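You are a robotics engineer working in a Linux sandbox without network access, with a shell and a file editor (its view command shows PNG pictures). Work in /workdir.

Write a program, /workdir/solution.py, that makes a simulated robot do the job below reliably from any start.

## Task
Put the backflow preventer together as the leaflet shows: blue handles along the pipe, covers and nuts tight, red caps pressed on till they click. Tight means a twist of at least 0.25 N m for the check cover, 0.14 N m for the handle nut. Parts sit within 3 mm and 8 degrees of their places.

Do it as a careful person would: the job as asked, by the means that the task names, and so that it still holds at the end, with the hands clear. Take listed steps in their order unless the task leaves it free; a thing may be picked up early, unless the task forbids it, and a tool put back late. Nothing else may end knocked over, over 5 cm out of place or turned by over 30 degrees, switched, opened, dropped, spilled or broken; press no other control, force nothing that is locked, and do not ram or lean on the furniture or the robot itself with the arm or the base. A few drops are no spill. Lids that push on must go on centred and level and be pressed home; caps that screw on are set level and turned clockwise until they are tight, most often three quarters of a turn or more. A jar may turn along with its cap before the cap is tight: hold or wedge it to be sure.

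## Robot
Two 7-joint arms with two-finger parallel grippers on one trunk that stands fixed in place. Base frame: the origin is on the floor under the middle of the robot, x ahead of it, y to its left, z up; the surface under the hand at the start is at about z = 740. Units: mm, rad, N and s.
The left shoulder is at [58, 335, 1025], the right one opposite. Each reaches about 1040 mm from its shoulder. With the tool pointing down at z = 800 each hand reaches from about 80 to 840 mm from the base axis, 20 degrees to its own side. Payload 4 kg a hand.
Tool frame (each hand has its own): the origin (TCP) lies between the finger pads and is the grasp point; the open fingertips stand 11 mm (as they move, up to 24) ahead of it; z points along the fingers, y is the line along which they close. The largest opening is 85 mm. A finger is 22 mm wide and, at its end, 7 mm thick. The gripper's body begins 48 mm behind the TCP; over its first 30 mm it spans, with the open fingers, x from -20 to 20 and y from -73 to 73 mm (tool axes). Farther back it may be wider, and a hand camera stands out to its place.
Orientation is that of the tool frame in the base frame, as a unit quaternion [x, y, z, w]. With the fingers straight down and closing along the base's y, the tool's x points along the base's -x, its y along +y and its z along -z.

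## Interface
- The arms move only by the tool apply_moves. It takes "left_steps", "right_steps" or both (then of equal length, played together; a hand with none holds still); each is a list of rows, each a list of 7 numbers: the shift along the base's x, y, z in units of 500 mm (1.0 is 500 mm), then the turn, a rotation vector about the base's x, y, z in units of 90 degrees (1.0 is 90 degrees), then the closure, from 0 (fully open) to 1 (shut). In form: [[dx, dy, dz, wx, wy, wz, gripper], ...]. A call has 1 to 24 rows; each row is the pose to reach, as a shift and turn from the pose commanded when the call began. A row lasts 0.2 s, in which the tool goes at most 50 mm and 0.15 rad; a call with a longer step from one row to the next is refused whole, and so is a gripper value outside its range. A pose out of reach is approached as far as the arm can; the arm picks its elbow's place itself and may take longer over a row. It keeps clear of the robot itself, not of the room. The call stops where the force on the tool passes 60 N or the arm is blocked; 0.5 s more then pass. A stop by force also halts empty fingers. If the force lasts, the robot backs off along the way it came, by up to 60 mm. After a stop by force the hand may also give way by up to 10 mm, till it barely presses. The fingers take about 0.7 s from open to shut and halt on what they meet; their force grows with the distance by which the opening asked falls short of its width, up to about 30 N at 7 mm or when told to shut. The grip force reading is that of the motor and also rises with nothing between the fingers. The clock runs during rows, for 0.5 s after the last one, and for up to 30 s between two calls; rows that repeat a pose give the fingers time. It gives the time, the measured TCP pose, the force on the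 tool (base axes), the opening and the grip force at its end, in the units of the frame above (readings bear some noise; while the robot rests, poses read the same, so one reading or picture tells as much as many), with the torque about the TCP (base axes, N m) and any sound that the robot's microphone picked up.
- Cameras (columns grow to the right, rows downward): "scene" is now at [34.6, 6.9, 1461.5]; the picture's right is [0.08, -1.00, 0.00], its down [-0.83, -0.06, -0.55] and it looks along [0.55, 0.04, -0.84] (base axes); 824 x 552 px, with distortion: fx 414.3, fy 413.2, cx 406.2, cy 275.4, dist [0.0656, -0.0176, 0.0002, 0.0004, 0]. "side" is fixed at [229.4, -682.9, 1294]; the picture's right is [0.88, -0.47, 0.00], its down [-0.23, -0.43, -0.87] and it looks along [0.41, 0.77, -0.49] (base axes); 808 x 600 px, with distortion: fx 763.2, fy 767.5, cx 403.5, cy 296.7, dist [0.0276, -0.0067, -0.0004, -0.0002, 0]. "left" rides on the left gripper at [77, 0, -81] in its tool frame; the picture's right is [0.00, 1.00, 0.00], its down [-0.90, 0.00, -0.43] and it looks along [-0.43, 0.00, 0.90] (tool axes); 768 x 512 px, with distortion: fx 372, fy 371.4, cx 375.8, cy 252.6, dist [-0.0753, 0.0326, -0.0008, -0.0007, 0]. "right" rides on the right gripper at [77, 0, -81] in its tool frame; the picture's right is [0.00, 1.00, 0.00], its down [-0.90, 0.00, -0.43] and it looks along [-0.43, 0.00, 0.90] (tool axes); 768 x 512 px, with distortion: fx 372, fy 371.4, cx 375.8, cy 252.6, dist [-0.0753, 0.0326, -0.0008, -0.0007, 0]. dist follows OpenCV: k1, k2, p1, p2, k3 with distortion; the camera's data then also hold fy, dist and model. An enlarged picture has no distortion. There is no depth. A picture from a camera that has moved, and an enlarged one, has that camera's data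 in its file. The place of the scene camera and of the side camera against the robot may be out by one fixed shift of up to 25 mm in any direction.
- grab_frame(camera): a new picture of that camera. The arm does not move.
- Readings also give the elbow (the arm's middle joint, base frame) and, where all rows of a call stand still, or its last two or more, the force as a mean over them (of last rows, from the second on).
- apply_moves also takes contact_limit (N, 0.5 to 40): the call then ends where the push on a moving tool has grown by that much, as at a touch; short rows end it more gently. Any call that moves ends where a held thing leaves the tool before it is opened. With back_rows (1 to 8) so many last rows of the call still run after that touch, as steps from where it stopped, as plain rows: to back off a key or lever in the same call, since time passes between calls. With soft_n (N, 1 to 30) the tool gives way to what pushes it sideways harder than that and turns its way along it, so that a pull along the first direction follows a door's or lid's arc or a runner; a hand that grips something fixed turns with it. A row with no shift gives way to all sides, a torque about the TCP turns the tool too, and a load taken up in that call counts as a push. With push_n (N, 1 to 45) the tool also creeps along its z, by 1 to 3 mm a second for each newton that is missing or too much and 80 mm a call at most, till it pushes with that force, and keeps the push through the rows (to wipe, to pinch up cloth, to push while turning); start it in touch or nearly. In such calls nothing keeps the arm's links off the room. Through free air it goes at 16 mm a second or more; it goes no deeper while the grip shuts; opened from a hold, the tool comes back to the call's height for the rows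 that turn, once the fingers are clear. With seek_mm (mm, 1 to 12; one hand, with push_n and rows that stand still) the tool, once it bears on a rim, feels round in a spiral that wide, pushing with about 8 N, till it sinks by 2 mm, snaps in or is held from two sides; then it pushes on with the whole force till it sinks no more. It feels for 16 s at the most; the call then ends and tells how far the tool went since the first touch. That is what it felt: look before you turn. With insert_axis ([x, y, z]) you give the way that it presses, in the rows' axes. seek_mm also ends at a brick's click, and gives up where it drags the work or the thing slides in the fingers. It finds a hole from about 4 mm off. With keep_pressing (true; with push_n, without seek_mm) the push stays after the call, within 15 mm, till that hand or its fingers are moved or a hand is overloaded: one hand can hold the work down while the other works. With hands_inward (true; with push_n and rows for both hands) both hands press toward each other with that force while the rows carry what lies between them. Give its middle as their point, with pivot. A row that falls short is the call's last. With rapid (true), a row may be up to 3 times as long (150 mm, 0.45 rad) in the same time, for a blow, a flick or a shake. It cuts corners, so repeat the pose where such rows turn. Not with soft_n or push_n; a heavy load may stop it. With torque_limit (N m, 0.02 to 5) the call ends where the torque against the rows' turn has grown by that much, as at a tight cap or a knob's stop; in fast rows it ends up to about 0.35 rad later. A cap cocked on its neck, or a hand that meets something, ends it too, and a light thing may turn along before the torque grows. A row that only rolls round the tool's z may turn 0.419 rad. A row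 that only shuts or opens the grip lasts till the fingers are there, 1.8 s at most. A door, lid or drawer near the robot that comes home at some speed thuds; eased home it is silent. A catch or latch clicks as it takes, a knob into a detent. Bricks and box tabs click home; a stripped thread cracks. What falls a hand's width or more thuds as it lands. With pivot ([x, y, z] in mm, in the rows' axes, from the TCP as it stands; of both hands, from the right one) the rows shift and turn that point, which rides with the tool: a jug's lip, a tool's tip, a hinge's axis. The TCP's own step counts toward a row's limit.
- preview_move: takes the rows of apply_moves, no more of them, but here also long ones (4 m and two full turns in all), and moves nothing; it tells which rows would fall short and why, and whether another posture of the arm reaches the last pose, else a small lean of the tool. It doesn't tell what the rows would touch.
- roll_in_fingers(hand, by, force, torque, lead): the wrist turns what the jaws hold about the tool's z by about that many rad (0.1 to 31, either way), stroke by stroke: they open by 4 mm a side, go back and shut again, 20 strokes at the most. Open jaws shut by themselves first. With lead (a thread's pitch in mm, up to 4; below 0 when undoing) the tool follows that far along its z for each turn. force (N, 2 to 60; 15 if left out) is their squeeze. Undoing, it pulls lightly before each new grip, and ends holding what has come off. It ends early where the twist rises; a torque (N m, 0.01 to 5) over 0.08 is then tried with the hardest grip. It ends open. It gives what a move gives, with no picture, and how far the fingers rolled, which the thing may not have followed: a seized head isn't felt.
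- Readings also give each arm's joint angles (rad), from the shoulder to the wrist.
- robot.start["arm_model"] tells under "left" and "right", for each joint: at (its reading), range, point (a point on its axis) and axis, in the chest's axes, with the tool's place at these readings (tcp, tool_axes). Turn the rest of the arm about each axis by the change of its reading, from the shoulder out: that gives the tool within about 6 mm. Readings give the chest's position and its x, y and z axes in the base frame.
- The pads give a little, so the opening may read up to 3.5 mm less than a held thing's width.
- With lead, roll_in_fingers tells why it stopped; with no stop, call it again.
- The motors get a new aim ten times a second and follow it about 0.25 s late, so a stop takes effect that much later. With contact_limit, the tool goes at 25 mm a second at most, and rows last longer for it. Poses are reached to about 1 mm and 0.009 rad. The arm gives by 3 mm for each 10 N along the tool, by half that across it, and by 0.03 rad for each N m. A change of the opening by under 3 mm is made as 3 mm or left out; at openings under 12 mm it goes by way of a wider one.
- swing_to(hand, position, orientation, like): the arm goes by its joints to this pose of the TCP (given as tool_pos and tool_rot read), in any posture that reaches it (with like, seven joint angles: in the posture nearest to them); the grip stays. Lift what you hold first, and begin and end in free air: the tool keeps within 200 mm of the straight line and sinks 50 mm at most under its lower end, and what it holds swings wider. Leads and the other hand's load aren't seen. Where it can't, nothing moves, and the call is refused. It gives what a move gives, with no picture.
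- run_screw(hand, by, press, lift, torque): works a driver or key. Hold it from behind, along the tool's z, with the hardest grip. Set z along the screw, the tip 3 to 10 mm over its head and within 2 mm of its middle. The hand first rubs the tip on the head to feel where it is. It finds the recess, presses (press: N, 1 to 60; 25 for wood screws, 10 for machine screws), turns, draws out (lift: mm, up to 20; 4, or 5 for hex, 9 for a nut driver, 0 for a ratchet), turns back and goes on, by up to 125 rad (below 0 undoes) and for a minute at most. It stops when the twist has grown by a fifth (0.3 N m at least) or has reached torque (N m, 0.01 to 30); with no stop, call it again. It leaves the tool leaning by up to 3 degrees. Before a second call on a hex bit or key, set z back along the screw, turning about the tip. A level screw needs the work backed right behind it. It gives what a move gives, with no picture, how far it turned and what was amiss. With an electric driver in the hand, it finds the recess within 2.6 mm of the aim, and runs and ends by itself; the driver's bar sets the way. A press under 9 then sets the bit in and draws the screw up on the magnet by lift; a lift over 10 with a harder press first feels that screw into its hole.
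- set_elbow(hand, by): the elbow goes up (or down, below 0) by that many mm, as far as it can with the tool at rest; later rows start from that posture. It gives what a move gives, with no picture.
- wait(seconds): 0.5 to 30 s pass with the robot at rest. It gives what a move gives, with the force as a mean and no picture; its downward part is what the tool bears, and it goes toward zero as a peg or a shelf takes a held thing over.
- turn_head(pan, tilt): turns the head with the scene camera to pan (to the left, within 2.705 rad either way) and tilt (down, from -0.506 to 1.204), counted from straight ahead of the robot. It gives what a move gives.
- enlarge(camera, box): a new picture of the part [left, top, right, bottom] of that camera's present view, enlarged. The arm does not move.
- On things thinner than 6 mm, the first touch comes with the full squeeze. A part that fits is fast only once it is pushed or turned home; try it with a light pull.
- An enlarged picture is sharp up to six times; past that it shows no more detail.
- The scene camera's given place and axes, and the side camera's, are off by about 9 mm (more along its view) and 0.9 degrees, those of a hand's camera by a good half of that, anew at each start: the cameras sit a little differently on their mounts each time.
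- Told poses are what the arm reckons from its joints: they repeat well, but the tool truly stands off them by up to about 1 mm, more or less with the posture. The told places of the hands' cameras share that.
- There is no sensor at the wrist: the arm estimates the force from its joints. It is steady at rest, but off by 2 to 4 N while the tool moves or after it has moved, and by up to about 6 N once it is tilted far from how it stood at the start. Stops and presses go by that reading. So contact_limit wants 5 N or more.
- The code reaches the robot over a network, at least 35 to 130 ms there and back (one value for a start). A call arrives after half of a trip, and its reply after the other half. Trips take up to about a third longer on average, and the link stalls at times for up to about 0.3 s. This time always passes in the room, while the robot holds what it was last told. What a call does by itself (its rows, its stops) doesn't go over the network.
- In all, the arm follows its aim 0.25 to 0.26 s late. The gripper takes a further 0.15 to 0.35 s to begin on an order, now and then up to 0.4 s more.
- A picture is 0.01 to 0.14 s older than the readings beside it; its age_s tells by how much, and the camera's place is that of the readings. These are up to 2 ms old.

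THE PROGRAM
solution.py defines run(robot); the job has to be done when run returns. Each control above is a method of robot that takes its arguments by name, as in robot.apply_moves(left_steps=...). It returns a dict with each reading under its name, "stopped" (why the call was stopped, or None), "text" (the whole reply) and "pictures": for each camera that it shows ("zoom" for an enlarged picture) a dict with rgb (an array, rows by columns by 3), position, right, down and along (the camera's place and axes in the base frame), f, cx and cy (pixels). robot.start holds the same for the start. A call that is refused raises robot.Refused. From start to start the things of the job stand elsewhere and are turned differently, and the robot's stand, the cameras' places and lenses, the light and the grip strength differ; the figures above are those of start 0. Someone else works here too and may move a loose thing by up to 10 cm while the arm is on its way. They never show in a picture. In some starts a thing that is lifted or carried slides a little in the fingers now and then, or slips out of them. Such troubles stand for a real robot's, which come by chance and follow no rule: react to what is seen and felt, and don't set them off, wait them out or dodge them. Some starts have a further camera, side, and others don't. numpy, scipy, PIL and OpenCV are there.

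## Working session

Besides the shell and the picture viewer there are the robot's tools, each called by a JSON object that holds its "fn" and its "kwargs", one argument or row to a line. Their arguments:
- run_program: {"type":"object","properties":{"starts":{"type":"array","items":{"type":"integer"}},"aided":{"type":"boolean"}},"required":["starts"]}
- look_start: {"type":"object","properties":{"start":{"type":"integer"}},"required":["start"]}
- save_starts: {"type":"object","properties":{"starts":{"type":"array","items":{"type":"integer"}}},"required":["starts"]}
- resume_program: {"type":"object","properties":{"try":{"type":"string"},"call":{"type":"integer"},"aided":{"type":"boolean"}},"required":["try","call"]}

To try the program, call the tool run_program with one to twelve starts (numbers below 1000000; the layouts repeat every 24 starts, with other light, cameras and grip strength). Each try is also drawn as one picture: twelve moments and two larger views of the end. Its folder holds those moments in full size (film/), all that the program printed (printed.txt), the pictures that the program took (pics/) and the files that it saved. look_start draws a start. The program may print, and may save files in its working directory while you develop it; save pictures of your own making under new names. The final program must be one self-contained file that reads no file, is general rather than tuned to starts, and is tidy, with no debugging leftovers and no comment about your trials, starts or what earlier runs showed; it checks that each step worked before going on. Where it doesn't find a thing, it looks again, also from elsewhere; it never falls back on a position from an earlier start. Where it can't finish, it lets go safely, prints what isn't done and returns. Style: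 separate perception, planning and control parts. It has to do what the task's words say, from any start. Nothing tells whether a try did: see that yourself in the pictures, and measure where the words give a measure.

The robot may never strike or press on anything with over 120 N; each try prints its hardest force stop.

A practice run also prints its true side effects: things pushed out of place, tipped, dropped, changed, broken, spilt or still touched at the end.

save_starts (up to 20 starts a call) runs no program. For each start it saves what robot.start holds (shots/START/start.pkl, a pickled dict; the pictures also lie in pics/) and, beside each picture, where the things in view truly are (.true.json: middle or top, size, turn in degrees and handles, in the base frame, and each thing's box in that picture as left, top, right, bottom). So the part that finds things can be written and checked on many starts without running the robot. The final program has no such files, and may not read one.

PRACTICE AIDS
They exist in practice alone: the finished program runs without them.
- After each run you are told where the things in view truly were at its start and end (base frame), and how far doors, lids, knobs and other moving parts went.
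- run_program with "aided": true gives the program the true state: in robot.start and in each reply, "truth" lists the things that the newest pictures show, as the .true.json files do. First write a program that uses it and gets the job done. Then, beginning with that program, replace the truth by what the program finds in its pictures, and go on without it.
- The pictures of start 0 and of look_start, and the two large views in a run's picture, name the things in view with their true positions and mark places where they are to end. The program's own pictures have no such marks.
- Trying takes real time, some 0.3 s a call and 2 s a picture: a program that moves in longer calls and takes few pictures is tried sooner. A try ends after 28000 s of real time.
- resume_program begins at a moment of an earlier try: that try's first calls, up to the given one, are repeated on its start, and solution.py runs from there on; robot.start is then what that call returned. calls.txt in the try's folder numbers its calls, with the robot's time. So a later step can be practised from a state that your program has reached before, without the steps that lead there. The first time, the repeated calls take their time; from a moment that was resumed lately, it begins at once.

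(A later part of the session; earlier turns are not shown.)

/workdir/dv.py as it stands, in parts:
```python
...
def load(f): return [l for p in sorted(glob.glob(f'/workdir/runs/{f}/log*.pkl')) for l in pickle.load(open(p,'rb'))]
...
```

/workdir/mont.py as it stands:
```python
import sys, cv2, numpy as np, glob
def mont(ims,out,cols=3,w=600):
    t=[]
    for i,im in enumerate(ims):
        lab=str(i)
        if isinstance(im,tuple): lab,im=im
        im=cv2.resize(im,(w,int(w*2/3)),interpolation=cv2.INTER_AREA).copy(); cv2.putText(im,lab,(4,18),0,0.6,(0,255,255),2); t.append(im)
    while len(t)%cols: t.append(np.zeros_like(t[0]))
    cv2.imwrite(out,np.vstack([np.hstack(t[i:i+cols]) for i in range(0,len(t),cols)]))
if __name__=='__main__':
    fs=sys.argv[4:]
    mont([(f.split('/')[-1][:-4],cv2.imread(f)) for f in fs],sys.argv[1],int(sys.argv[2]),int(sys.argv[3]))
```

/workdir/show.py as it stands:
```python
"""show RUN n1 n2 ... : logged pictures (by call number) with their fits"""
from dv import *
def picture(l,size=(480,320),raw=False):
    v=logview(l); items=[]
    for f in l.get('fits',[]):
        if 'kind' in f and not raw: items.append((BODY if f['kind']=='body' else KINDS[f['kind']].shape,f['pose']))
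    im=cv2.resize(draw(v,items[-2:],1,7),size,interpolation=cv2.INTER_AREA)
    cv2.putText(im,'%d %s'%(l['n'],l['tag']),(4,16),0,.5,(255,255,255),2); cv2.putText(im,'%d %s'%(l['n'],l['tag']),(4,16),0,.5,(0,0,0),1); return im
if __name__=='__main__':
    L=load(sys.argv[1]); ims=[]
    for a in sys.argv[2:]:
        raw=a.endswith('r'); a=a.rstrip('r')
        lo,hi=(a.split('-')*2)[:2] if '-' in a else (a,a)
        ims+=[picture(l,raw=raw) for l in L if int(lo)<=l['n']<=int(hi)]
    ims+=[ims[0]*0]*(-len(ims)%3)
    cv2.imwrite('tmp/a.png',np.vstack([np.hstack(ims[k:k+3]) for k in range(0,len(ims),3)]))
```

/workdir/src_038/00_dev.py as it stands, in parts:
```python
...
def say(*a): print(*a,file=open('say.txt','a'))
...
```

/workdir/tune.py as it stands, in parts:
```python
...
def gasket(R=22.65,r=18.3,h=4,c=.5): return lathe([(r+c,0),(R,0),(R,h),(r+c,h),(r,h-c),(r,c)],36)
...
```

```bash
cd /workdir && rm -f tmp/a.png; python3 show.py 039_start147 535r 537r 539r 584r 586r 593r 594r 600r; awk '/SETBACK cover/{f=1} f' runs/039_start147/say.txt | cut -c1-200 | head -24
```

```text
SETBACK cover Setback the cover does not go in
  .612 1248.1  right_s=13 [379.8, -0.9, 798.8] F[0.0, 1.1, -3.2] T-0.13 o31.9/28.2 e1338 q[0.5, -0.4, 0.8, 0.6]
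  .613 1249.3  right_s=3 [380.5, 1.4, 804.9] F[-0.1, 0.6, -4.0] T-0.3 o31.9/27.9 e1340 q[0.5, -0.4, 0.8, 0.6]
  .614 1251.8  contact=6.0 right_s=9 [380.4, 1.7, 789.6] F[-0.3, 0.2, -2.6] T-0.13 o31.9/27.8 e1333 q[0.4, -0.4, 0.8, 0.6]
  .615 1253.3  right_s=2 [380.5, 1.8, 789.8] F[-0.2, 0.4, -0.4] T-0.11 o39.6/0.0 e1332 q[0.4, -0.4, 0.8, 0.6]
  .616 1255.1  right_s=6 [381.1, 2.0, 819.0] F[0.5, 0.7, -0.6] T-0.16 o39.6/0.1 e1346 q[0.5, -0.4, 0.8, 0.6]
  .617 1257.8  right_s=10 [526.3, 114.2, 928.9] F[-0.5, 0.3, -0.7] T-0.19 o39.6/0.1 e1327 q[0.5, -0.5, 1.1, 0.6]
  .619 1262.5  right_s=20 [534.9, 142.6, 934.6] F[0.2, -0.2, -1.4] T-0.21 o39.6/0.1 e1302 q[0.1, 0.1, 1.2, 2.3]
inspect cover [543.91 135.66 828.87] moved [ 0.44 -7.24 -7.48] foot 803.8 tilt 118.4 match 0.00 out 0.02
  .621 1268.3  right_s=23 [543.9, 138.2, 933.9] F[-0.3, -1.4, -1.7] T-0.06 o39.6/0.1 e1271 q[0.5, -0.5, 1.4, -0.1]
  .622 1272.0  right_s=15 [548.3, 135.4, 934.7] F[-0.2, 0.1, 0.3] T-0.27 o39.6/0.1 e1243 q[0.7, -0.8, 1.6, -1.5]
inspect cover [540.03 142.9  816.52] moved [ -3.44   0.   -19.82] foot 797.3 tilt 0.0 match 0.00 out 0.01
  at place cover [ 0.6  -1.21 -1.04] tilt 2.4 yaw 42 match 0.01 no
  at place cover [ -3.42   0.4  -16.82] tilt 0.0 yaw 8 match 0.00 no
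===== cover left (-42, 0) [380.   0. 759.] 1272.0 real 1595
  .624 1277.5  right_s=20 [399.6, -449.8, 1000.1] F[0.4, -1.0, -1.3] T-0.2 o39.6/0.1 e1435 q[0.8, -0.2, 1.2, 0.5]
  .625 1281.5  left_st=17 [373.4, 11.5, 856.4] F[-1.1, 0.9, -0.7] T0.01 o39.6/0.3 e1378 q[-0.3, 0.3, 0.8, 0.0]
  .627 1286.9  left_st=23 [381.9, 8.9, 857.2] F[-1.3, -1.6, 0.9] T0.18 o39.6/0.0 e1390 q[0.2, -0.4, 0.7, -1.7]
inspect cover [380.69   0.48 759.21] moved [0.53 0.19 0.28] foot 740.0 tilt 0.0 match 0.80 out 0.49
plan (0, 34, 7) w 31.4 cost 0.1 lean 0 -> (-42, 0) cost 0.0 drop 0.0 lean 0
  .629 1293.3  left_st=24 [381.2, 0.7, 808.6] F[-1.2, 0.3, 0.0] T0.06 o42.9/0.0 e1351 q[-0.3, 0.3, 0.7, -0.0]
  .630 1294.2  left_st=1 [381.1, 0.6, 808.9] F[-1.2, 0.3, 0.0] T0.06 o42.9/0.2 e1351 q[-0.3, 0.3, 0.7, -0.0]
last look match 0.77 all 0.79 [ 0.07 -0.08  0.01]
  .632 1295.6  left_st=3 [380.0, 0.4, 808.6] F[-1.2, 0.1, -0.6] T0.09 o42.9/0.1 e1352 q[-0.3, 0.3, 0.7, -0.0]
```

View /workdir/tmp/a.png

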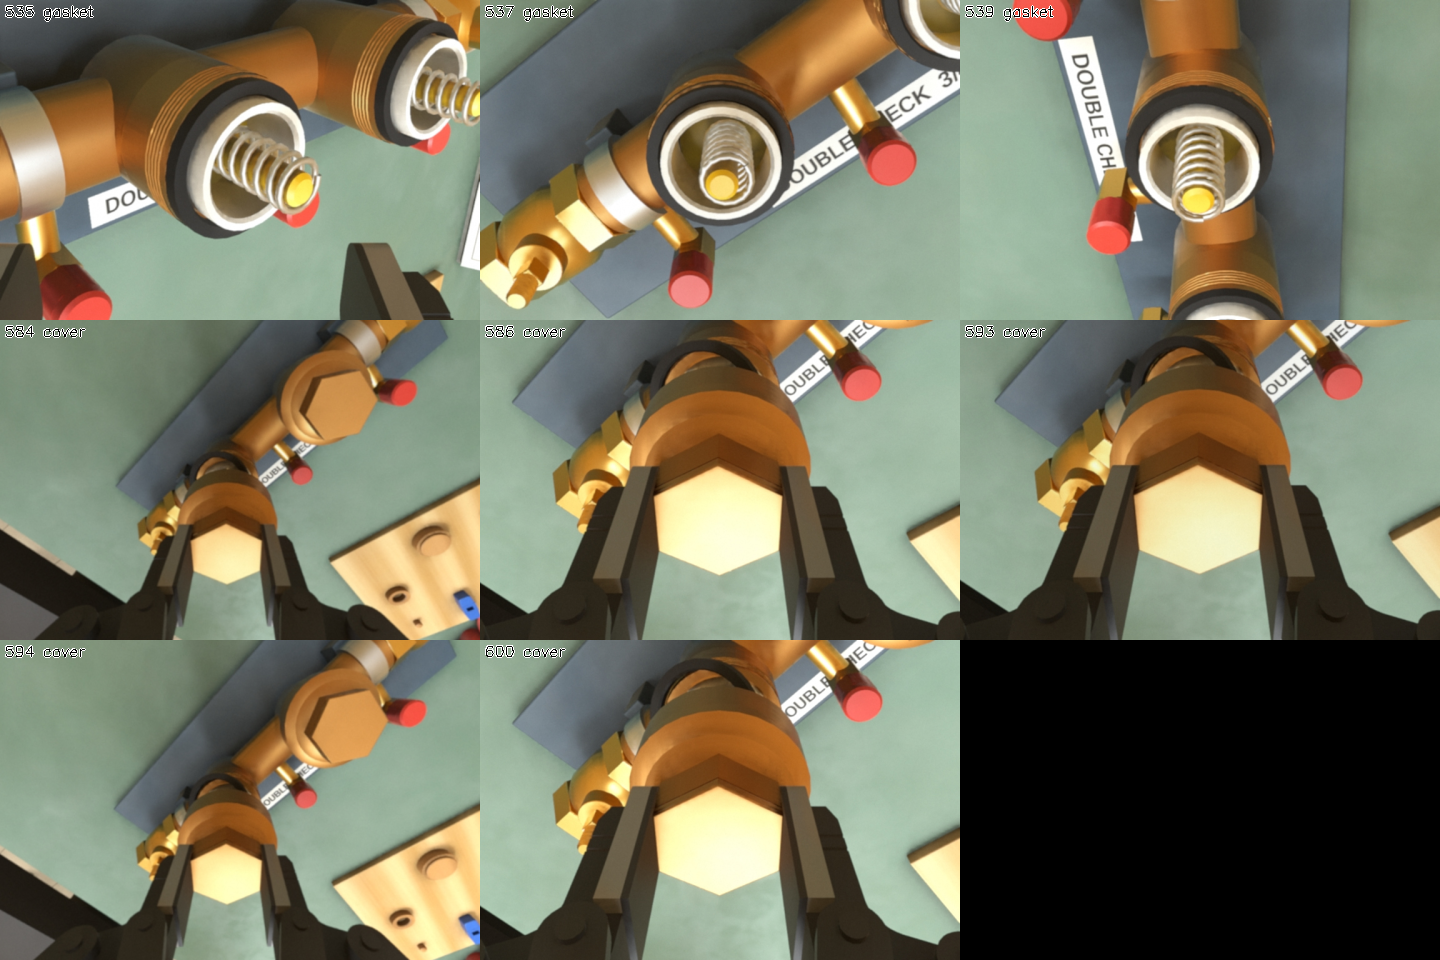

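```bash
cd /workdir && rm -f tmp/a.png; awk '/===== cover left \(42/{f=1} /===== cover right/{if(f)exit} f' runs/039_start147/say.txt | cut -c1-250 | grep "^  \." | tail -22;  python3 - <<'E'
from dv import *
L=load('039_start147'); print([(l['n'],l['box'] is None) for l in L if 540<l['n']<584])
E
python3 show.py 039_start147 553-571r; grep -v "^ *$" runs/039_start147/printed.txt | head -20
```

```text
  .541 999.0  right_s=6 [400.4, -450.1, 999.8] F[-0.5, 0.4, -0.8] T-0.21 o60.5/0.0 e1426 q[1.2, -0.3, 1.2, 0.7]
  .542 1001.9  left_st=11 [657.5, 482.9, 863.7] F[-1.2, -0.6, -1.1] T0.01 o40.7/0.0 e1286 q[0.3, -0.3, 1.2, 0.4]
  .544 1007.2  left_st=23 [663.2, 489.1, 864.3] F[-0.1, 0.4, -1.0] T0.16 o40.7/0.1 e1280 q[0.8, -0.8, 1.2, -1.6]
  .546 1013.6  left_st=24 [669.6, 482.9, 817.6] F[-0.3, 0.7, -1.9] T0.14 o40.7/0.0 e1259 q[0.3, -0.3, 1.1, 0.4]
  .547 1014.5  left_st=1 [669.7, 483.0, 817.8] F[-0.4, 0.6, -2.0] T0.14 o40.7/0.1 e1258 q[0.3, -0.3, 1.1, 0.4]
  .549 1015.9  left_st=3 [669.7, 482.9, 818.0] F[1.0, 0.6, -1.6] T0.02 o40.7/0.1 e1262 q[0.3, -0.3, 1.1, 0.4]
  .550 1018.1  contact=6.0 left_st=8 [668.9, 483.6, 799.3] F[0.7, 0.5, 0.1] T0.08 o40.7/0.1 e1253 q[0.3, -0.3, 1.1, 0.4]
  .551 1019.7  left_st=2 [669.0, 483.5, 799.6] F[0.2, 0.1, 1.2] T0.1 o31.9/26.9 e1253 q[0.3, -0.3, 1.1, 0.4]
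  .552 1022.3  contact=15 left_st=10 [669.5, 483.8, 823.9] F[0.1, -0.1, -3.9] T0.0 o31.9/26.5 e1264 q[0.3, -0.3, 1.1, 0.4]
  .554 1025.9  left_st=14 [626.5, 152.5, 908.6] F[-0.1, 0.7, -2.7] T0.0 o31.9/27.0 e1321 q[0.3, -0.2, 1.2, 0.2]
  .556 1027.3  left_st=3 [627.3, 151.6, 899.8] F[1.0, -0.6, -2.5] T0.02 o31.9/26.0 e1318 q[0.3, -0.2, 1.2, 0.2]
  .559 1028.9  left_st=3 [627.4, 151.6, 899.9] F[0.9, -0.6, -2.6] T0.01 o31.9/26.6 e1318 q[0.3, -0.2, 1.2, 0.2]
  .560 1032.8  contact=6.0 left_st=18 [627.9, 151.6, 875.6] F[-2.2, -0.5, -2.8] T-0.05 o31.9/26.4 e1310 q[0.3, -0.2, 1.2, 0.2] stopped in row 16 (left hand): TOUCH
  .561 1036.2  push_n=6 insert_=[0, 0, -1] pivot=[0.38, -0.09, -51.35] left_st=14 [627.2, 152.0, 869.6] F[0.0, 1.2, 3.8] T0.05 o31.9/26.6 e1307 q[0.2, -0.2, 1.1, 0.2]
  .562 1038.1  push_n=6 insert_=[0, 0, -1] left_st=6 [627.2, 152.0, 869.6] F[0.0, 1.2, 3.9] T0.05 o31.9/26.6 e1307 q[0.2, -0.2, 1.1, 0.2]
  .563 1073.6 roll_ hand=left by=7.5 force=25 torque=0.45 lead=1.5 [627.5, 152.2, 868.2] F[0.0, -0.6, -1.9] T-0.02 o48.8/0.1 e1304 q[-0.2, 0.2, 1.2, 1.2] fingers rolled: 7.505 strokes: 4
  .564 1074.8  left_st=3 [627.9, 151.0, 866.5] F[-1.1, -0.1, -1.6] T0.08 o48.8/0.0 e1305 q[-0.2, 0.2, 1.1, 1.2]
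  .565 1110.3 roll_ hand=left by=7.5 force=25 torque=0.45 lead=1.5 [627.0, 151.6, 865.3] F[0.3, -0.5, 0.4] T0.08 o48.8/0.0 e1289 q[-0.6, 0.5, 1.2, 2.2] fingers rolled: 7.505 strokes: 4
  .566 1111.6  left_st=3 [627.3, 151.3, 864.7] F[-0.3, 1.1, -1.0] T0.03 o48.8/0.1 e1287 q[-0.6, 0.5, 1.2, 2.2]
  .567 1140.8 roll_ hand=left by=7.5 force=25 torque=0.45 lead=1.5 [627.4, 151.4, 864.5] F[-1.3, 1.2, -0.7] T-0.07 o48.8/0.1 e1291 q[-0.5, 0.4, 1.2, 2.0] fingers rolled: 3.176 strokes: 3 stopped: the twist at the wrist rose to the torque asked for
  .568 1142.6  left_st=6 [627.1, 151.1, 899.5] F[-0.4, 0.7, -1.8] T0.0 o48.8/0.1 e1303 q[-0.5, 0.4, 1.3, 2.0]
  .569 1144.0  left_st=2 [627.1, 151.1, 899.5] F[-0.4, 0.7, -1.9] T0.0 o60.7/0.0 e1303 q[-0.5, 0.4, 1.3, 2.0]
[(543, False), (545, False), (548, False), (553, False), (555, True), (557, False), (558, True), (570, False), (573, False), (575, False), (577, False), (582, False)]
Setback at the caps: the cap has moved
Setback at the caps: the cap is not where it was seen
Setback at the poppets: stopped in row 3 (left hand): the held thing left the tool; the commanded pose is now the measured one
Setback at the covers: the cover does not go in
Setback at the covers: the cover has turned in the fingers
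Setback at the covers: the cover does not go in
Setback at the covers: the cover has turned in the fingers
Setback at the covers: stopped in row 8 (left hand): the held thing left the tool; the commanded pose is now the measured one
Setback at the covers: the cover does not go in
Setback at the covers: the cover does not go in
Setback at the nuts: the nut is not where it was seen
Not fitted: 1 cover(s)
```

View /workdir/tmp/a.png

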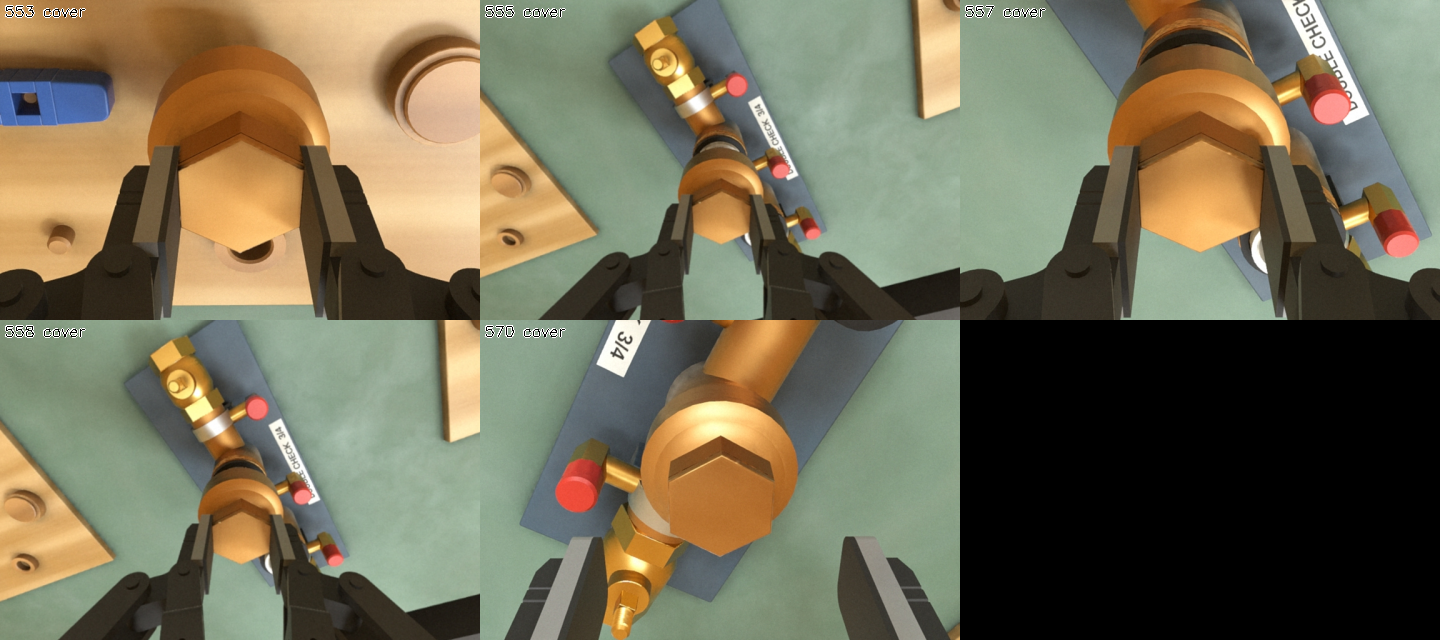

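```bash
cd /workdir && cat t_gs.py; python3 t_gs.py 23 | cut -c1-210
```

```text
import glob,re,sys
for f in sorted(glob.glob('runs/0*/say.txt')):
    r=f.split('/')[1]
    if int(r[:3])<int(sys.argv[1]): continue
    txt=open(f).read().split('=====')
    for b in txt:
        if not b.startswith(' gasket'): continue
        m=re.search(r'plan .*? w (\S+) cost \S+ lean (\d+)',b)
        if not m: continue
        out=[]; last=None; t0=None
        for l in b.split('\n'):
            k=re.match(r'  \.\d+ (\S+) .* o([\d.]+)/([\d.]+)',l)
            if k:
                last=(float(k[1]),k[2],k[3])
                if t0 is None and float(k[3])>8 and float(k[2])>1: t0=last[0]; out.append('F%s'%k[3])
            if l.startswith('load gasket'):
                t=re.findall(r'turn \[\s*(\S+)\s+(\S+)\s+(\S+?)\s*\] match (\S+)',l)[0]
                out.append('%.0fs o%s x%s m%s'%(last[0]-t0,last[1],t[0],t[3]))
            if l.startswith('SETBACK'): out.append(l[15:70]); break
            if l.startswith('pressed'): out.append('P')
            if l.startswith('cling') and float(l.split()[2])*float(l.split()[4])>0.2: out.append('CLING')
            if 'HOME' in l: out.append('HOME'); break
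        print(r[:3],r[9:],'w',m[1],'l',m[2],' | '.join(out))
023 25 w 8.8 l 36 F17.4 | 2s o5.5 x9.55 m0.29 | 7s o5.5 x0.79 m0.59 | 8s o5.5 x-0.17 m0.60 | HOME
023 25 w 8.8 l 36 F27.0 | 3s o7.5 x2.46 m0.46 | 7s o7.5 x-0. m0.39 | HOME
023 26 w 8.8 l 36 F24.9 | 3s o7.6 x-1.37 m0.43 | 8s o7.6 x-0.57 m0.47 | HOME
023 26 w 8.8 l 36 F24.5 | 2s o7.6 x-1.95 m0.49 | 7s o7.6 x-0.25 m0.53 | HOME
023 29 w 8.8 l 36 F32.8 | 3s o8.1 x2.58 m0.52 | 7s o8.1 x0.31 m0.52 | HOME
023 29 w 8.8 l 36 F36.3 | 3s o7.5 x1.76 m0.48 | 7s o7.5 x0.01 m0.45 | HOME
024 33 w 8.8 l 36 F22.1 | 3s o7.6 x-1.9 m0.49 | 8s o7.6 x-2.3 m0.53 | HOME
024 33 w 8.8 l 36 F37.4 | 3s o7.9 x-2.2 m0.51 | 7s o7.9 x-2.1 m0.52 | HOME
024 39 w 8.8 l 36 F19.2 | 3s o7.6 x-1.4 m0.40 | 8s o7.6 x-1.9 m0.49 | HOME
024 39 w 8.8 l 36 F31.2 | 3s o7.9 x-1.4 m0.49 | 8s o7.9 x-2. m0.56 | HOME
024 42 w 8.8 l 36 F17.5 | Missing the gasket is not in the hand
024 46 w 8.8 l 36 F35.4 | 2s o7.6 x-1.6 m0.52 | 8s o7.6 x-1.9 m0.56 | 13s o5.2 x-0.8 m0.19 | 19s o4.8 x3.2 m0.28 | 21s o4.8 x1.1 m0.48 | 22s o4.8 x1.1 m0.60 | HOME
024 46 w 8.8 l 36 F36.4 | 2s o8.0 x2.1 m0.53 | 7s o8.0 x2.4 m0.60 | HOME
026 48 w 8.8 l 36 F21.7 | 3s o7.6 x-2. m0.43 | 7s o7.6 x-2.8 m0.53 | HOME
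026 48 w 8.8 l 36 F22.6 | 3s o7.6 x1.6 m0.54 | 8s o7.6 x1.9 m0.55 | HOME
026 52 w 45.2 l 22 F33.8 | Missing the gasket has slipped from the hand
026 52 w 8.8 l 36 F24.9 | 3s o7.1 x2. m0.53 | 7s o7.1 x1.9 m0.49 | HOME
026 55 w 8.8 l 36 F17.7 | 2s o8.1 x-1.5 m0.53 | 8s o8.1 x-1.8 m0.62 | HOME
026 55 w 8.8 l 36 F25.2 | 3s o8.1 x0. m0.51 | 7s o8.1 x-0.2 m0.55 | HOME
026 56 w 8.8 l 36 F19.7 | 2s o7.7 x2.2 m0.58 | 7s o7.7 x2.4 m0.57 | HOME
026 56 w 8.8 l 36 F19.0 | 3s o8.0 x-2.2 m0.47 | 7s o8.0 x-2.5 m0.49 | HOME
026 62 w 45.2 l 23 F35.4 | Missing the gasket has slipped from the hand
026 62 w 8.8 l 36 F24.7 | 3s o7.9 x-2.1 m0.50 | 7s o7.9 x-2.4 m0.54 | HOME
026 64 w 8.8 l 36 F20.3 | 2s o8.0 x-1.9 m0.48 | 8s o8.0 x-2.3 m0.54 | HOME
026 64 w 8.8 l 36 F23.0 | 3s o7.7 x-2.3 m0.49 | 7s o7.7 x-2.5 m0.56 | HOME
026 66 w 8.8 l 36 F28.7 | 3s o7.6 x-2. m0.43 | Missing stopped in row 4 (left hand): the held thing le
026 66 w 8.8 l 36 F27.3 | 3s o8.1 x2. m0.50 | 20s o8.1 x3.3 m0.50 | HOME
026 67 w 8.8 l 36 F31.2 | 3s o7.7 x-1.3 m0.45 | 8s o7.7 x-2.1 m0.54 | HOME
026 67 w 8.8 l 36 F32.1 | 3s o7.7 x2. m0.53 | 7s o7.7 x1.9 m0.51 | HOME
027 66 w 45.2 l 23 F33.2 | Missing the gasket is not in the hand
027 66 w 45.2 l 15 F32.7 | Missing stopped in row 17 (left hand): the held thing l
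027 66 w 45.2 l 11 F10.4
027 66 w 8.8 l 36 F27.3 | 2s o5.6 x1.2 m0.16 | 8s o5.6 x0.8 m0.18 | 14s o5.9 x-2.4 m0.28 | 15s o5.9 x-1.7 m0.25 | HOME
027 66 w 8.8 l 30 F28.3 | 2s o7.3 x-1.2 m0.25 | 8s o7.3 x-2. m0.21 | 13s o7.3 x-1.5 m0.24 | 18s o3.9 x-0.7 m0.12 | 23s o3.9 x-0. m0.18 | 25s o3.9 x-0.9 m0.17 | 29s o3.9 x0.1 m0.16 | 31s o3.9 x1.2 m0.17 | Setbac
027 66 w 45.2 l 8 F32.8 | Missing the gasket is not in the hand
027 66 w 45.2 l 21 F32.7 | Missing the gasket is not in the hand
027 66 w 8.8 l 33 Setback the fingers did not close on the gasket as plan
027 66 w 45.2 l 12 F33.1 | Missing the gasket is not in the hand
027 66 w 45.2 l 10 F32.8 | Missing the gasket is not in the hand
027 66 w 45.2 l 40 F33.1 | Missing the gasket is not in the hand
027 66 w 45.2 l 16 F32.8 | Missing the gasket is not in the hand
027 66 w 45.2 l 0 F10.6
027 66 w 8.8 l 30 F29.0 | 3s o7.6 x-2.5 m0.49 | 7s o7.6 x-2.6 m0.41 | 14s o7.6 x-2.4 m0.41 | 19s o7.6 x-2.4 m0.45 | 25s o7.6 x-2.7 m0.42 | 27s o7.6 x-2.4 m0.43 | 33s o7.6 x-2.6 m0.42 | 34s o7.6 x-2.4 m0.42 | Se
028 66 w 45.2 l 23 F33.0 | Missing the gasket is not in the hand
028 66 w 45.2 l 3 F32.6
028 66 w 8.8 l 0 F28.2 | 3s o7.3 x-0.7 m0.53 | 7s o7.3 x-0.7 m0.53 | HOME
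028 66 w 8.8 l 36 F27.6 | 3s o8.1 x2. m0.51 | Setback TEST lay down
028 66 w 8.8 l 0 F28.0 | 2s o7.6 x-0.7 m0.51 | 7s o7.6 x-0.6 m0.47 | P | P | HOME
029 66 w 8.8 l 5 F27.3 | 2s o8.1 x-1.6 m0.51 | 6s o8.1 x-1.5 m0.54 | HOME
029 66 w 8.8 l 43 Setback the fingers did not close on the gasket as plan
029 66 w 45.2 l 0 F33.1 | Missing the gasket is not in the hand
029 66 w 8.8 l 36 F27.4 | 2s o8.1 x1.9 m0.50 | 7s o8.1 x2.1 m0.49 | HOME
030 66 w 8.8 l 5 F27.7 | 3s o7.6 x0.6 m0.48 | 6s o7.6 x0.5 m0.51 | HOME
030 66 w 8.8 l 36 F27.2 | 2s o8.1 x1.8 m0.50 | 8s o8.1 x2.2 m0.48 | Missing stopped in row 3 (right hand): the held thing l
031 70 w 8.8 l 36 F31.7 | Missing the gasket is not in the hand
031 70 w 8.8 l 9 F32.4 | 3s o7.5 x0.5 m0.39 | 8s o7.5 x-0.3 m0.54 | Missing the gasket is not seen at its place
031 70 w 8.8 l 36 F33.2 | 3s o7.5 x-2.4 m0.50 | 8s o7.5 x-2.6 m0.57 | HOME
031 73 w 8.8 l 36 F22.2 | 3s o7.9 x-1.6 m0.48 | 7s o7.9 x-1.9 m0.50 | HOME
031 73 w 8.8 l 36 F36.6 | 3s o7.9 x1.8 m0.51 | Missing stopped in row 4 (right hand): the held thing l
031 73 w 8.8 l 5 F37.7 | 3s o7.6 x2.9 m0.54 | 8s o7.6 x-0.4 m0.57 | Missing the gasket is not seen at its place
031 73 w 8.8 l 0 F37.9 | 2s o7.6 x0.4 m0.61 | 7s o7.6 x0.4 m0.63 | P | P | HOME
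031 76 w 8.8 l 36 F13.2 | 3s o7.7 x-1.3 m0.44 | 7s o7.7 x-1.8 m0.49 | HOME
031 76 w 8.8 l 36 F21.4 | 3s o7.7 x-1.9 m0.52 | 8s o7.7 x-2. m0.51 | HOME
031 79 w 8.8 l 36 F39.9 | 3s o7.8 x2.2 m0.52 | 20s o7.8 x3.1 m0.51 | HOME
031 79 w 8.8 l 36 F39.0 | 3s o8.1 x-2.1 m0.48 | 7s o8.1 x-2.5 m0.54 | HOME
031 83 w 8.8 l 36 F33.3 | Missing the gasket is not in the hand
031 83 w 8.8 l 4 F34.1 | 3s o8.1 x2.6 m0.43 | 7s o8.1 x2.7 m0.52 | P | P | HOME
031 83 w 8.8 l 36 F33.5 | 3s o8.1 x-1.9 m0.44 | 7s o8.1 x-2.2 m0.45 | HOME
031 86 w 8.8 l 36 F31.3 | 3s o7.7 x1.8 m0.53 | 8s o7.7 x2.2 m0.56 | HOME
031 86 w 8.8 l 36 F9.8 | 3s o7.9 x2.2 m0.51 | 8s o7.9 x2.3 m0.52 | HOME
031 88 w 8.8 l 36 F35.2 | 3s o8.1 x1.6 m0.53 | 8s o8.1 x1.9 m0.55 | HOME
031 88 w 8.8 l 36 F32.5 | 2s o8.1 x-1.6 m0.49 | 8s o8.1 x-2.1 m0.55 | HOME
031 90 w 8.8 l 36 F34.2 | 3s o8.0 x2.4 m0.57 | 7s o8.0 x2.8 m0.55 | HOME
031 90 w 8.8 l 36 F30.5 | 3s o4.5 x-1.2 m0.15 | Setback the gasket has swung round in the fingers
031 90 w 8.8 l 18 F35.3 | 3s o8.0 x-3.8 m0.53 | 7s o8.0 x-3.8 m0.50 | HOME
038 122 w 8.8 l 36 F13.2 | 2s o8.1 x1.2 m0.50 | Missing the gasket is not in the hand
038 122 w 8.8 l 0 F24.1 | 2s o7.5 x0.9 m0.42 | 7s o7.5 x-0. m0.54 | HOME
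038 122 w 8.8 l 36 F24.0 | 3s o7.5 x2. m0.49 | 7s o7.5 x2.2 m0.53 | HOME
038 126 w 8.8 l 36 F34.3 | 2s o7.2 x2.7 m0.45 | 12s o7.2 x2.8 m0.56 | CLING | HOME
038 126 w 8.8 l 36 F22.3 | 2s o7.9 x1.5 m0.53 | 7s o7.9 x1.6 m0.49 | HOME
038 137 w 8.8 l 36 F29.5 | 3s o8.1 x-1.9 m0.42 | Missing the gasket is not in the hand
038 137 w 8.8 l 0 F27.3 | 2s o7.5 x-0.8 m0.53 | 7s o7.5 x-0.9 m0.52 | HOME
038 137 w 8.8 l 36 F26.7 | 3s o8.1 x-2. m0.48 | 7s o8.1 x-1.8 m0.43 | HOME
038 141 w 8.8 l 36 F30.6 | 3s o8.1 x1.6 m0.52 | Missing the gasket is not in the hand
038 141 w 8.8 l 0 F33.7 | 2s o7.3 x0.3 m0.53 | 6s o7.3 x-0.1 m0.50 | HOME
038 141 w 8.8 l 36 F32.1 | 3s o8.1 x-1.9 m0.48 | 8s o8.1 x-2.1 m0.50 | HOME
039 144 w 8.8 l 36 F24.0 | 3s o8.0 x-0.6 m0.45 | 7s o8.0 x-1.1 m0.49 | HOME
039 144 w 8.8 l 36 F14.2 | 3s o8.0 x1.4 m0.52 | 8s o8.0 x2. m0.48 | HOME
039 147 w 8.8 l 36 F29.3 | 2s o7.7 x-1.4 m0.40 | 14s o7.7 x-2.8 m0.43 | HOME
039 147 w 8.8 l 36 F27.5 | 3s o7.9 x1.5 m0.48 | 7s o7.9 x1.6 m0.50 | HOME
039 149 w 8.8 l 36 F23.4 | 2s o8.1 x2.1 m0.53 | 7s o8.1 x2. m0.48 | HOME
039 149 w 8.8 l 36 F22.6 | 2s o8.1 x0.4 m0.52 | 7s o8.1 x0.3 m0.45 | HOME
039 152 w 8.8 l 36 F24.5 | 2s o8.2 x2.1 m0.56 | 8s o8.2 x2.1 m0.57 | HOME
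039 152 w 8.8 l 36 F23.3 | 3s o7.4 x-2.4 m0.47 | Missing stopped in row 4 (right hand): the held thing l
039 152 w 8.8 l 24 F25.1 | 3s o7.0 x0.1 m0.39 | 7s o7.0 x-3. m0.39 | HOME
039 153 w 8.8 l 36 F39.2 | 3s o7.8 x-2.5 m0.25 | Missing stopped in row 4 (left hand): the held thing le
039 156 w 8.8 l 36 F33.0 | 2s o7.9 x0.4 m0.50 | 9s o4.8 x2.3 m0.15 | Setback the gasket has swung round in the fingers
039 156 w 8.8 l 24 F34.6 | 3s o7.6 x-8.2 m0.26 | Setback the gasket has swung round in the fingers
039 156 w 8.8 l 0 F34.7 | 2s o7.2 x-0.5 m0.56 | 7s o7.2 x-0.5 m0.58 | HOME
039 156 w 8.8 l 36 F34.2 | 3s o7.9 x-2.4 m0.46 | 7s o7.9 x-2.7 m0.47 | HOME
039 163 w 8.8 l 36 F19.2 | 3s o8.1 x-0.5 m0.42 | 8s o8.1 x-0.9 m0.46 | HOME
039 163 w 8.8 l 36 F19.1 | 2s o7.6 x1.6 m0.52 | 7s o7.6 x1.6 m0.49 | HOME
039 164 w 8.8 l 36 F27.2 | Missing the gasket is not in the hand
039 164 w 8.8 l 6 F27.7 | 2s o8.0 x-3.7 m0.44 | 7s o8.0 x-4. m0.53 | HOME
039 164 w 45.2 l 0 F32.7
039 164 w 8.8 l 0 F28.6 | 2s o7.6 x-0.6 m0.54 | 8s o7.6 x-0.8 m0.53 | P | P | HOME
```

```bash
cd /workdir && cat > t_gs2.py <<'E'
import glob,re,sys,numpy as np
rows=[]
for f in sorted(glob.glob('runs/0*/say.txt')):
    r=f.split('/')[1]
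    if int(r[:3])<23: continue
    for b in open(f).read().split('====='):
        if not b.startswith(' gasket'): continue
        m=re.search(r'plan \((\S+),\) w 8.8 cost \S+ lean 36',b)
        if not m: continue
        ins=re.findall(r'inspect gasket \[(.*?)\].*foot (\S+)',b[:m.start()])[-1]; c=np.array(ins[0].split(),float)
        ll=re.search(r'last look match \S+ all \S+ \[(.*?)\]',b); c=c+np.array(ll[1].split(),float)
        calls=re.findall(r'  \.\d+ (\S+) +(.*?)\[([-\d., ]+)\] F\[(.*?)\] T\S+ o([\d.]+)/([\d.]+)(.*)',b[ll.end():])[:5]
        P=np.array([eval(k[2]) for k in calls]); F=np.array([eval(k[3]) for k in calls])
        out=(P[1]-c)*[1,1,0]; out/=np.linalg.norm(out); side=np.cross([0,0,1],out)
        rest=b[ll.end():]; res='ok'
        sb=re.search(r'SETBACK gasket \w+ (.*)',rest); hm=rest.find('HOME')
        if sb and (hm<0 or sb.start()<hm): res=sb[1][:45]
        ms=re.findall(r'load gasket.*?match (\S+)',rest)
        print(r[:3],r[9:].rjust(3),b.split()[1][0],m[1][:1],'foot',ins[1],*['r%.1f z%.1f F%.1f,%.1f,%.1f'%((p-c)@out,p[2]-c[2],f@out,f@side,f[2]) for p,f in zip(P[2:4],F[2:4])],'T' if 'TOUCH' in calls[2][6] else '-','o%s/%s'%calls[3][4:6],'-> o%s Fz%.1f'%(calls[4][4],F[4][2]-F[0][2]),ms[:2],res)
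E
python3 t_gs2.py | grep -v "^02[789]\|^030" | cut -c1-200
```

```text
031  70 r 0 foot 758.9 r32.0 z16.2 F-2.6,-0.6,5.8 r30.8 z18.4 F-1.1,-1.8,5.5 T o8.1/31.7 -> o1.5 Fz-0.9 [] the gasket is not in the hand
031  70 l 3 foot 758.7 r32.1 z15.8 F-0.3,-3.0,1.5 r30.9 z18.2 F-0.4,-3.0,4.9 T o7.5/33.2 -> o7.5 Fz0.0 ['0.50', '0.57'] ok
031  73 l 3 foot 760.0 r31.3 z13.8 F-1.6,0.2,3.4 r29.5 z16.1 F-3.6,-0.8,7.1 - o7.9/22.2 -> o7.9 Fz-1.3 ['0.48', '0.50'] ok
031  73 r 0 foot 759.9 r32.0 z14.9 F2.1,0.6,4.6 r30.7 z17.5 F0.9,-0.7,7.0 - o7.9/36.6 -> o7.9 Fz1.1 ['0.51'] stopped in row 4 (right hand): the held thing
031  76 l 3 foot 758.4 r32.6 z15.8 F0.8,1.1,0.7 r30.6 z17.7 F-1.0,-0.3,3.5 T o8.0/13.2 -> o7.7 Fz-0.6 ['0.44', '0.49'] ok
031  76 r 3 foot 757.5 r32.2 z15.7 F1.0,2.0,5.6 r30.1 z17.9 F-2.1,1.8,6.7 - o7.7/21.4 -> o7.7 Fz-2.5 ['0.52', '0.51'] ok
031  79 r 0 foot 759.0 r32.0 z15.3 F0.6,1.7,4.8 r30.6 z17.5 F-0.1,1.9,9.3 - o7.8/39.9 -> o7.8 Fz0.3 ['0.52', '0.51'] ok
031  79 l 3 foot 758.9 r31.8 z15.1 F-1.2,-0.9,4.0 r30.6 z17.4 F-2.4,-1.4,6.0 T o8.1/39.0 -> o8.1 Fz0.4 ['0.48', '0.54'] ok
031  83 r 3 foot 759.9 r31.4 z15.0 F-1.1,-0.9,5.6 r30.5 z17.2 F-1.7,-2.5,8.0 - o8.1/33.3 -> o2.0 Fz0.0 [] the gasket is not in the hand
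031  83 l 3 foot 758.5 r31.1 z16.1 F2.5,-0.2,1.1 r30.6 z18.5 F1.9,-1.4,4.3 T o8.1/33.5 -> o8.1 Fz-1.2 ['0.44', '0.45'] ok
031  86 l 0 foot 759.7 r31.8 z14.7 F3.1,-1.6,6.9 r30.6 z16.9 F1.4,-2.4,9.9 - o7.7/31.3 -> o7.7 Fz-0.4 ['0.53', '0.56'] ok
031  86 r 0 foot 758.3 r32.0 z15.6 F1.6,0.5,4.4 r30.8 z18.0 F0.8,1.2,6.8 - o7.9/9.8 -> o7.9 Fz-2.4 ['0.51', '0.52'] ok
031  88 r 0 foot 759.5 r32.0 z14.9 F-2.4,0.1,2.8 r30.4 z17.2 F-3.1,0.2,6.0 - o8.1/35.2 -> o8.1 Fz0.4 ['0.53', '0.55'] ok
031  88 l 3 foot 758.8 r31.7 z15.3 F2.0,-4.4,6.4 r30.3 z17.8 F0.1,-3.7,8.1 - o8.1/32.5 -> o8.1 Fz-0.1 ['0.49', '0.55'] ok
031  90 l 0 foot 759.2 r32.0 z15.0 F2.3,0.4,6.2 r30.4 z17.1 F-0.3,1.1,8.4 - o8.0/34.2 -> o8.0 Fz-0.7 ['0.57', '0.55'] ok
031  90 r 0 foot 759.1 r31.8 z15.3 F-0.3,-0.7,3.6 r31.1 z18.0 F-1.4,-0.7,7.9 T o7.7/30.5 -> o4.5 Fz-1.1 ['0.15'] the gasket has swung round in the fingers
038 122 l 0 foot 760.4 r31.1 z14.3 F0.5,-2.4,2.1 r29.9 z16.6 F-0.1,-3.0,6.8 - o8.1/13.2 -> o8.1 Fz0.1 ['0.50'] the gasket is not in the hand
038 122 l 0 foot 761.1 r32.1 z14.0 F0.6,-2.4,2.3 r30.3 z16.3 F0.1,-2.2,6.1 - o7.5/24.0 -> o7.5 Fz-0.1 ['0.49', '0.53'] ok
038 126 l 0 foot 759.2 r31.6 z15.2 F1.5,-1.7,1.2 r31.0 z17.5 F1.6,-2.8,4.3 T o7.2/34.3 -> o7.2 Fz-0.1 ['0.45', '0.56'] ok
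038 126 r 0 foot 759.6 r31.8 z14.5 F0.9,-0.1,1.8 r30.6 z17.0 F0.9,0.5,5.5 T o7.9/22.3 -> o7.9 Fz-1.1 ['0.53', '0.49'] ok
038 137 l 3 foot 759.7 r31.6 z15.1 F0.4,0.1,0.9 r29.9 z17.3 F-0.4,0.3,2.8 T o8.1/29.5 -> o8.1 Fz1.0 ['0.42'] the gasket is not in the hand
038 137 r 3 foot 759.9 r32.2 z14.4 F-0.3,1.2,5.4 r29.8 z16.9 F-1.3,0.8,5.8 - o8.1/26.7 -> o8.1 Fz-2.5 ['0.48', '0.43'] ok
038 141 r 0 foot 759.1 r31.1 z14.9 F0.7,2.1,4.5 r31.0 z17.6 F1.6,2.5,5.5 - o8.1/30.6 -> o8.1 Fz-0.6 ['0.52'] the gasket is not in the hand
038 141 l 3 foot 759.3 r31.3 z15.4 F-1.2,1.1,4.5 r30.5 z17.9 F-1.0,0.4,9.1 - o8.1/32.1 -> o8.1 Fz1.2 ['0.48', '0.50'] ok
039 144 l 3 foot 760.1 r32.0 z14.7 F0.8,-3.9,4.1 r30.3 z17.3 F-1.1,-3.3,7.7 - o8.0/24.0 -> o8.0 Fz0.8 ['0.45', '0.49'] ok
039 144 r 0 foot 759.2 r31.9 z15.5 F0.1,2.4,5.0 r30.4 z17.7 F-1.9,1.4,7.4 - o8.0/14.2 -> o8.0 Fz0.3 ['0.52', '0.48'] ok
039 147 l 3 foot 758.6 r31.6 z16.0 F1.2,0.1,-0.5 r30.3 z18.1 F-2.4,-0.1,2.3 T o7.7/29.3 -> o7.7 Fz-2.5 ['0.40', '0.43'] ok
039 147 r 0 foot 759.1 r31.6 z15.2 F0.7,0.6,2.3 r30.1 z17.5 F-0.4,-0.4,4.4 - o7.9/27.5 -> o7.9 Fz1.3 ['0.48', '0.50'] ok
039 149 l 0 foot 760.4 r31.3 z14.0 F-0.5,0.3,2.6 r29.9 z16.1 F-2.7,-0.3,4.3 - o8.1/23.4 -> o8.1 Fz-0.3 ['0.53', '0.48'] ok
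039 149 r 0 foot 759.1 r31.6 z14.8 F-0.8,2.9,3.1 r30.3 z17.1 F-1.8,1.6,6.6 - o8.1/22.6 -> o8.1 Fz0.1 ['0.52', '0.45'] ok
039 152 l 0 foot 760.2 r32.2 z14.1 F-2.4,1.1,2.1 r30.0 z16.4 F-1.9,2.8,6.4 - o8.2/24.5 -> o8.2 Fz-0.1 ['0.56', '0.57'] ok
039 152 r 3 foot 758.5 r31.5 z15.6 F2.1,1.1,6.2 r30.2 z17.9 F1.9,0.6,8.3 - o8.2/23.3 -> o7.4 Fz-0.9 ['0.47'] stopped in row 4 (right hand): the held thing
039 153 l 3 foot 760.5 r31.5 z13.6 F1.5,0.5,2.8 r29.8 z16.4 F-2.1,2.6,4.0 - o7.8/39.2 -> o7.8 Fz-5.1 ['0.25'] stopped in row 4 (left hand): the held thing 
039 156 r 0 foot 757.9 r31.6 z16.1 F-1.1,-2.0,-0.5 r30.8 z18.7 F-0.1,1.2,4.7 T o7.9/33.0 -> o7.9 Fz-0.3 ['0.50', '0.15'] the gasket has swung round in the fingers
039 156 l 3 foot 758.4 r31.9 z15.9 F-0.4,0.1,-0.7 r30.9 z18.1 F-1.5,-1.5,2.6 T o7.9/34.2 -> o7.9 Fz-1.7 ['0.46', '0.47'] ok
039 163 l 3 foot 758.9 r31.8 z15.0 F1.4,0.9,3.5 r30.4 z17.4 F0.4,0.3,7.3 - o8.1/19.2 -> o8.1 Fz-0.1 ['0.42', '0.46'] ok
039 163 r 0 foot 759.4 r31.7 z15.3 F3.8,-0.3,2.4 r30.0 z17.6 F0.8,0.7,3.9 - o7.6/19.1 -> o7.6 Fz0.1 ['0.52', '0.49'] ok
039 164 l 0 foot 758.7 r32.0 z15.6 F-0.7,-0.9,3.9 r30.8 z18.0 F-1.3,0.7,8.5 T o8.0/27.2 -> o0.0 Fz-2.5 [] the gasket is not in the hand
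```

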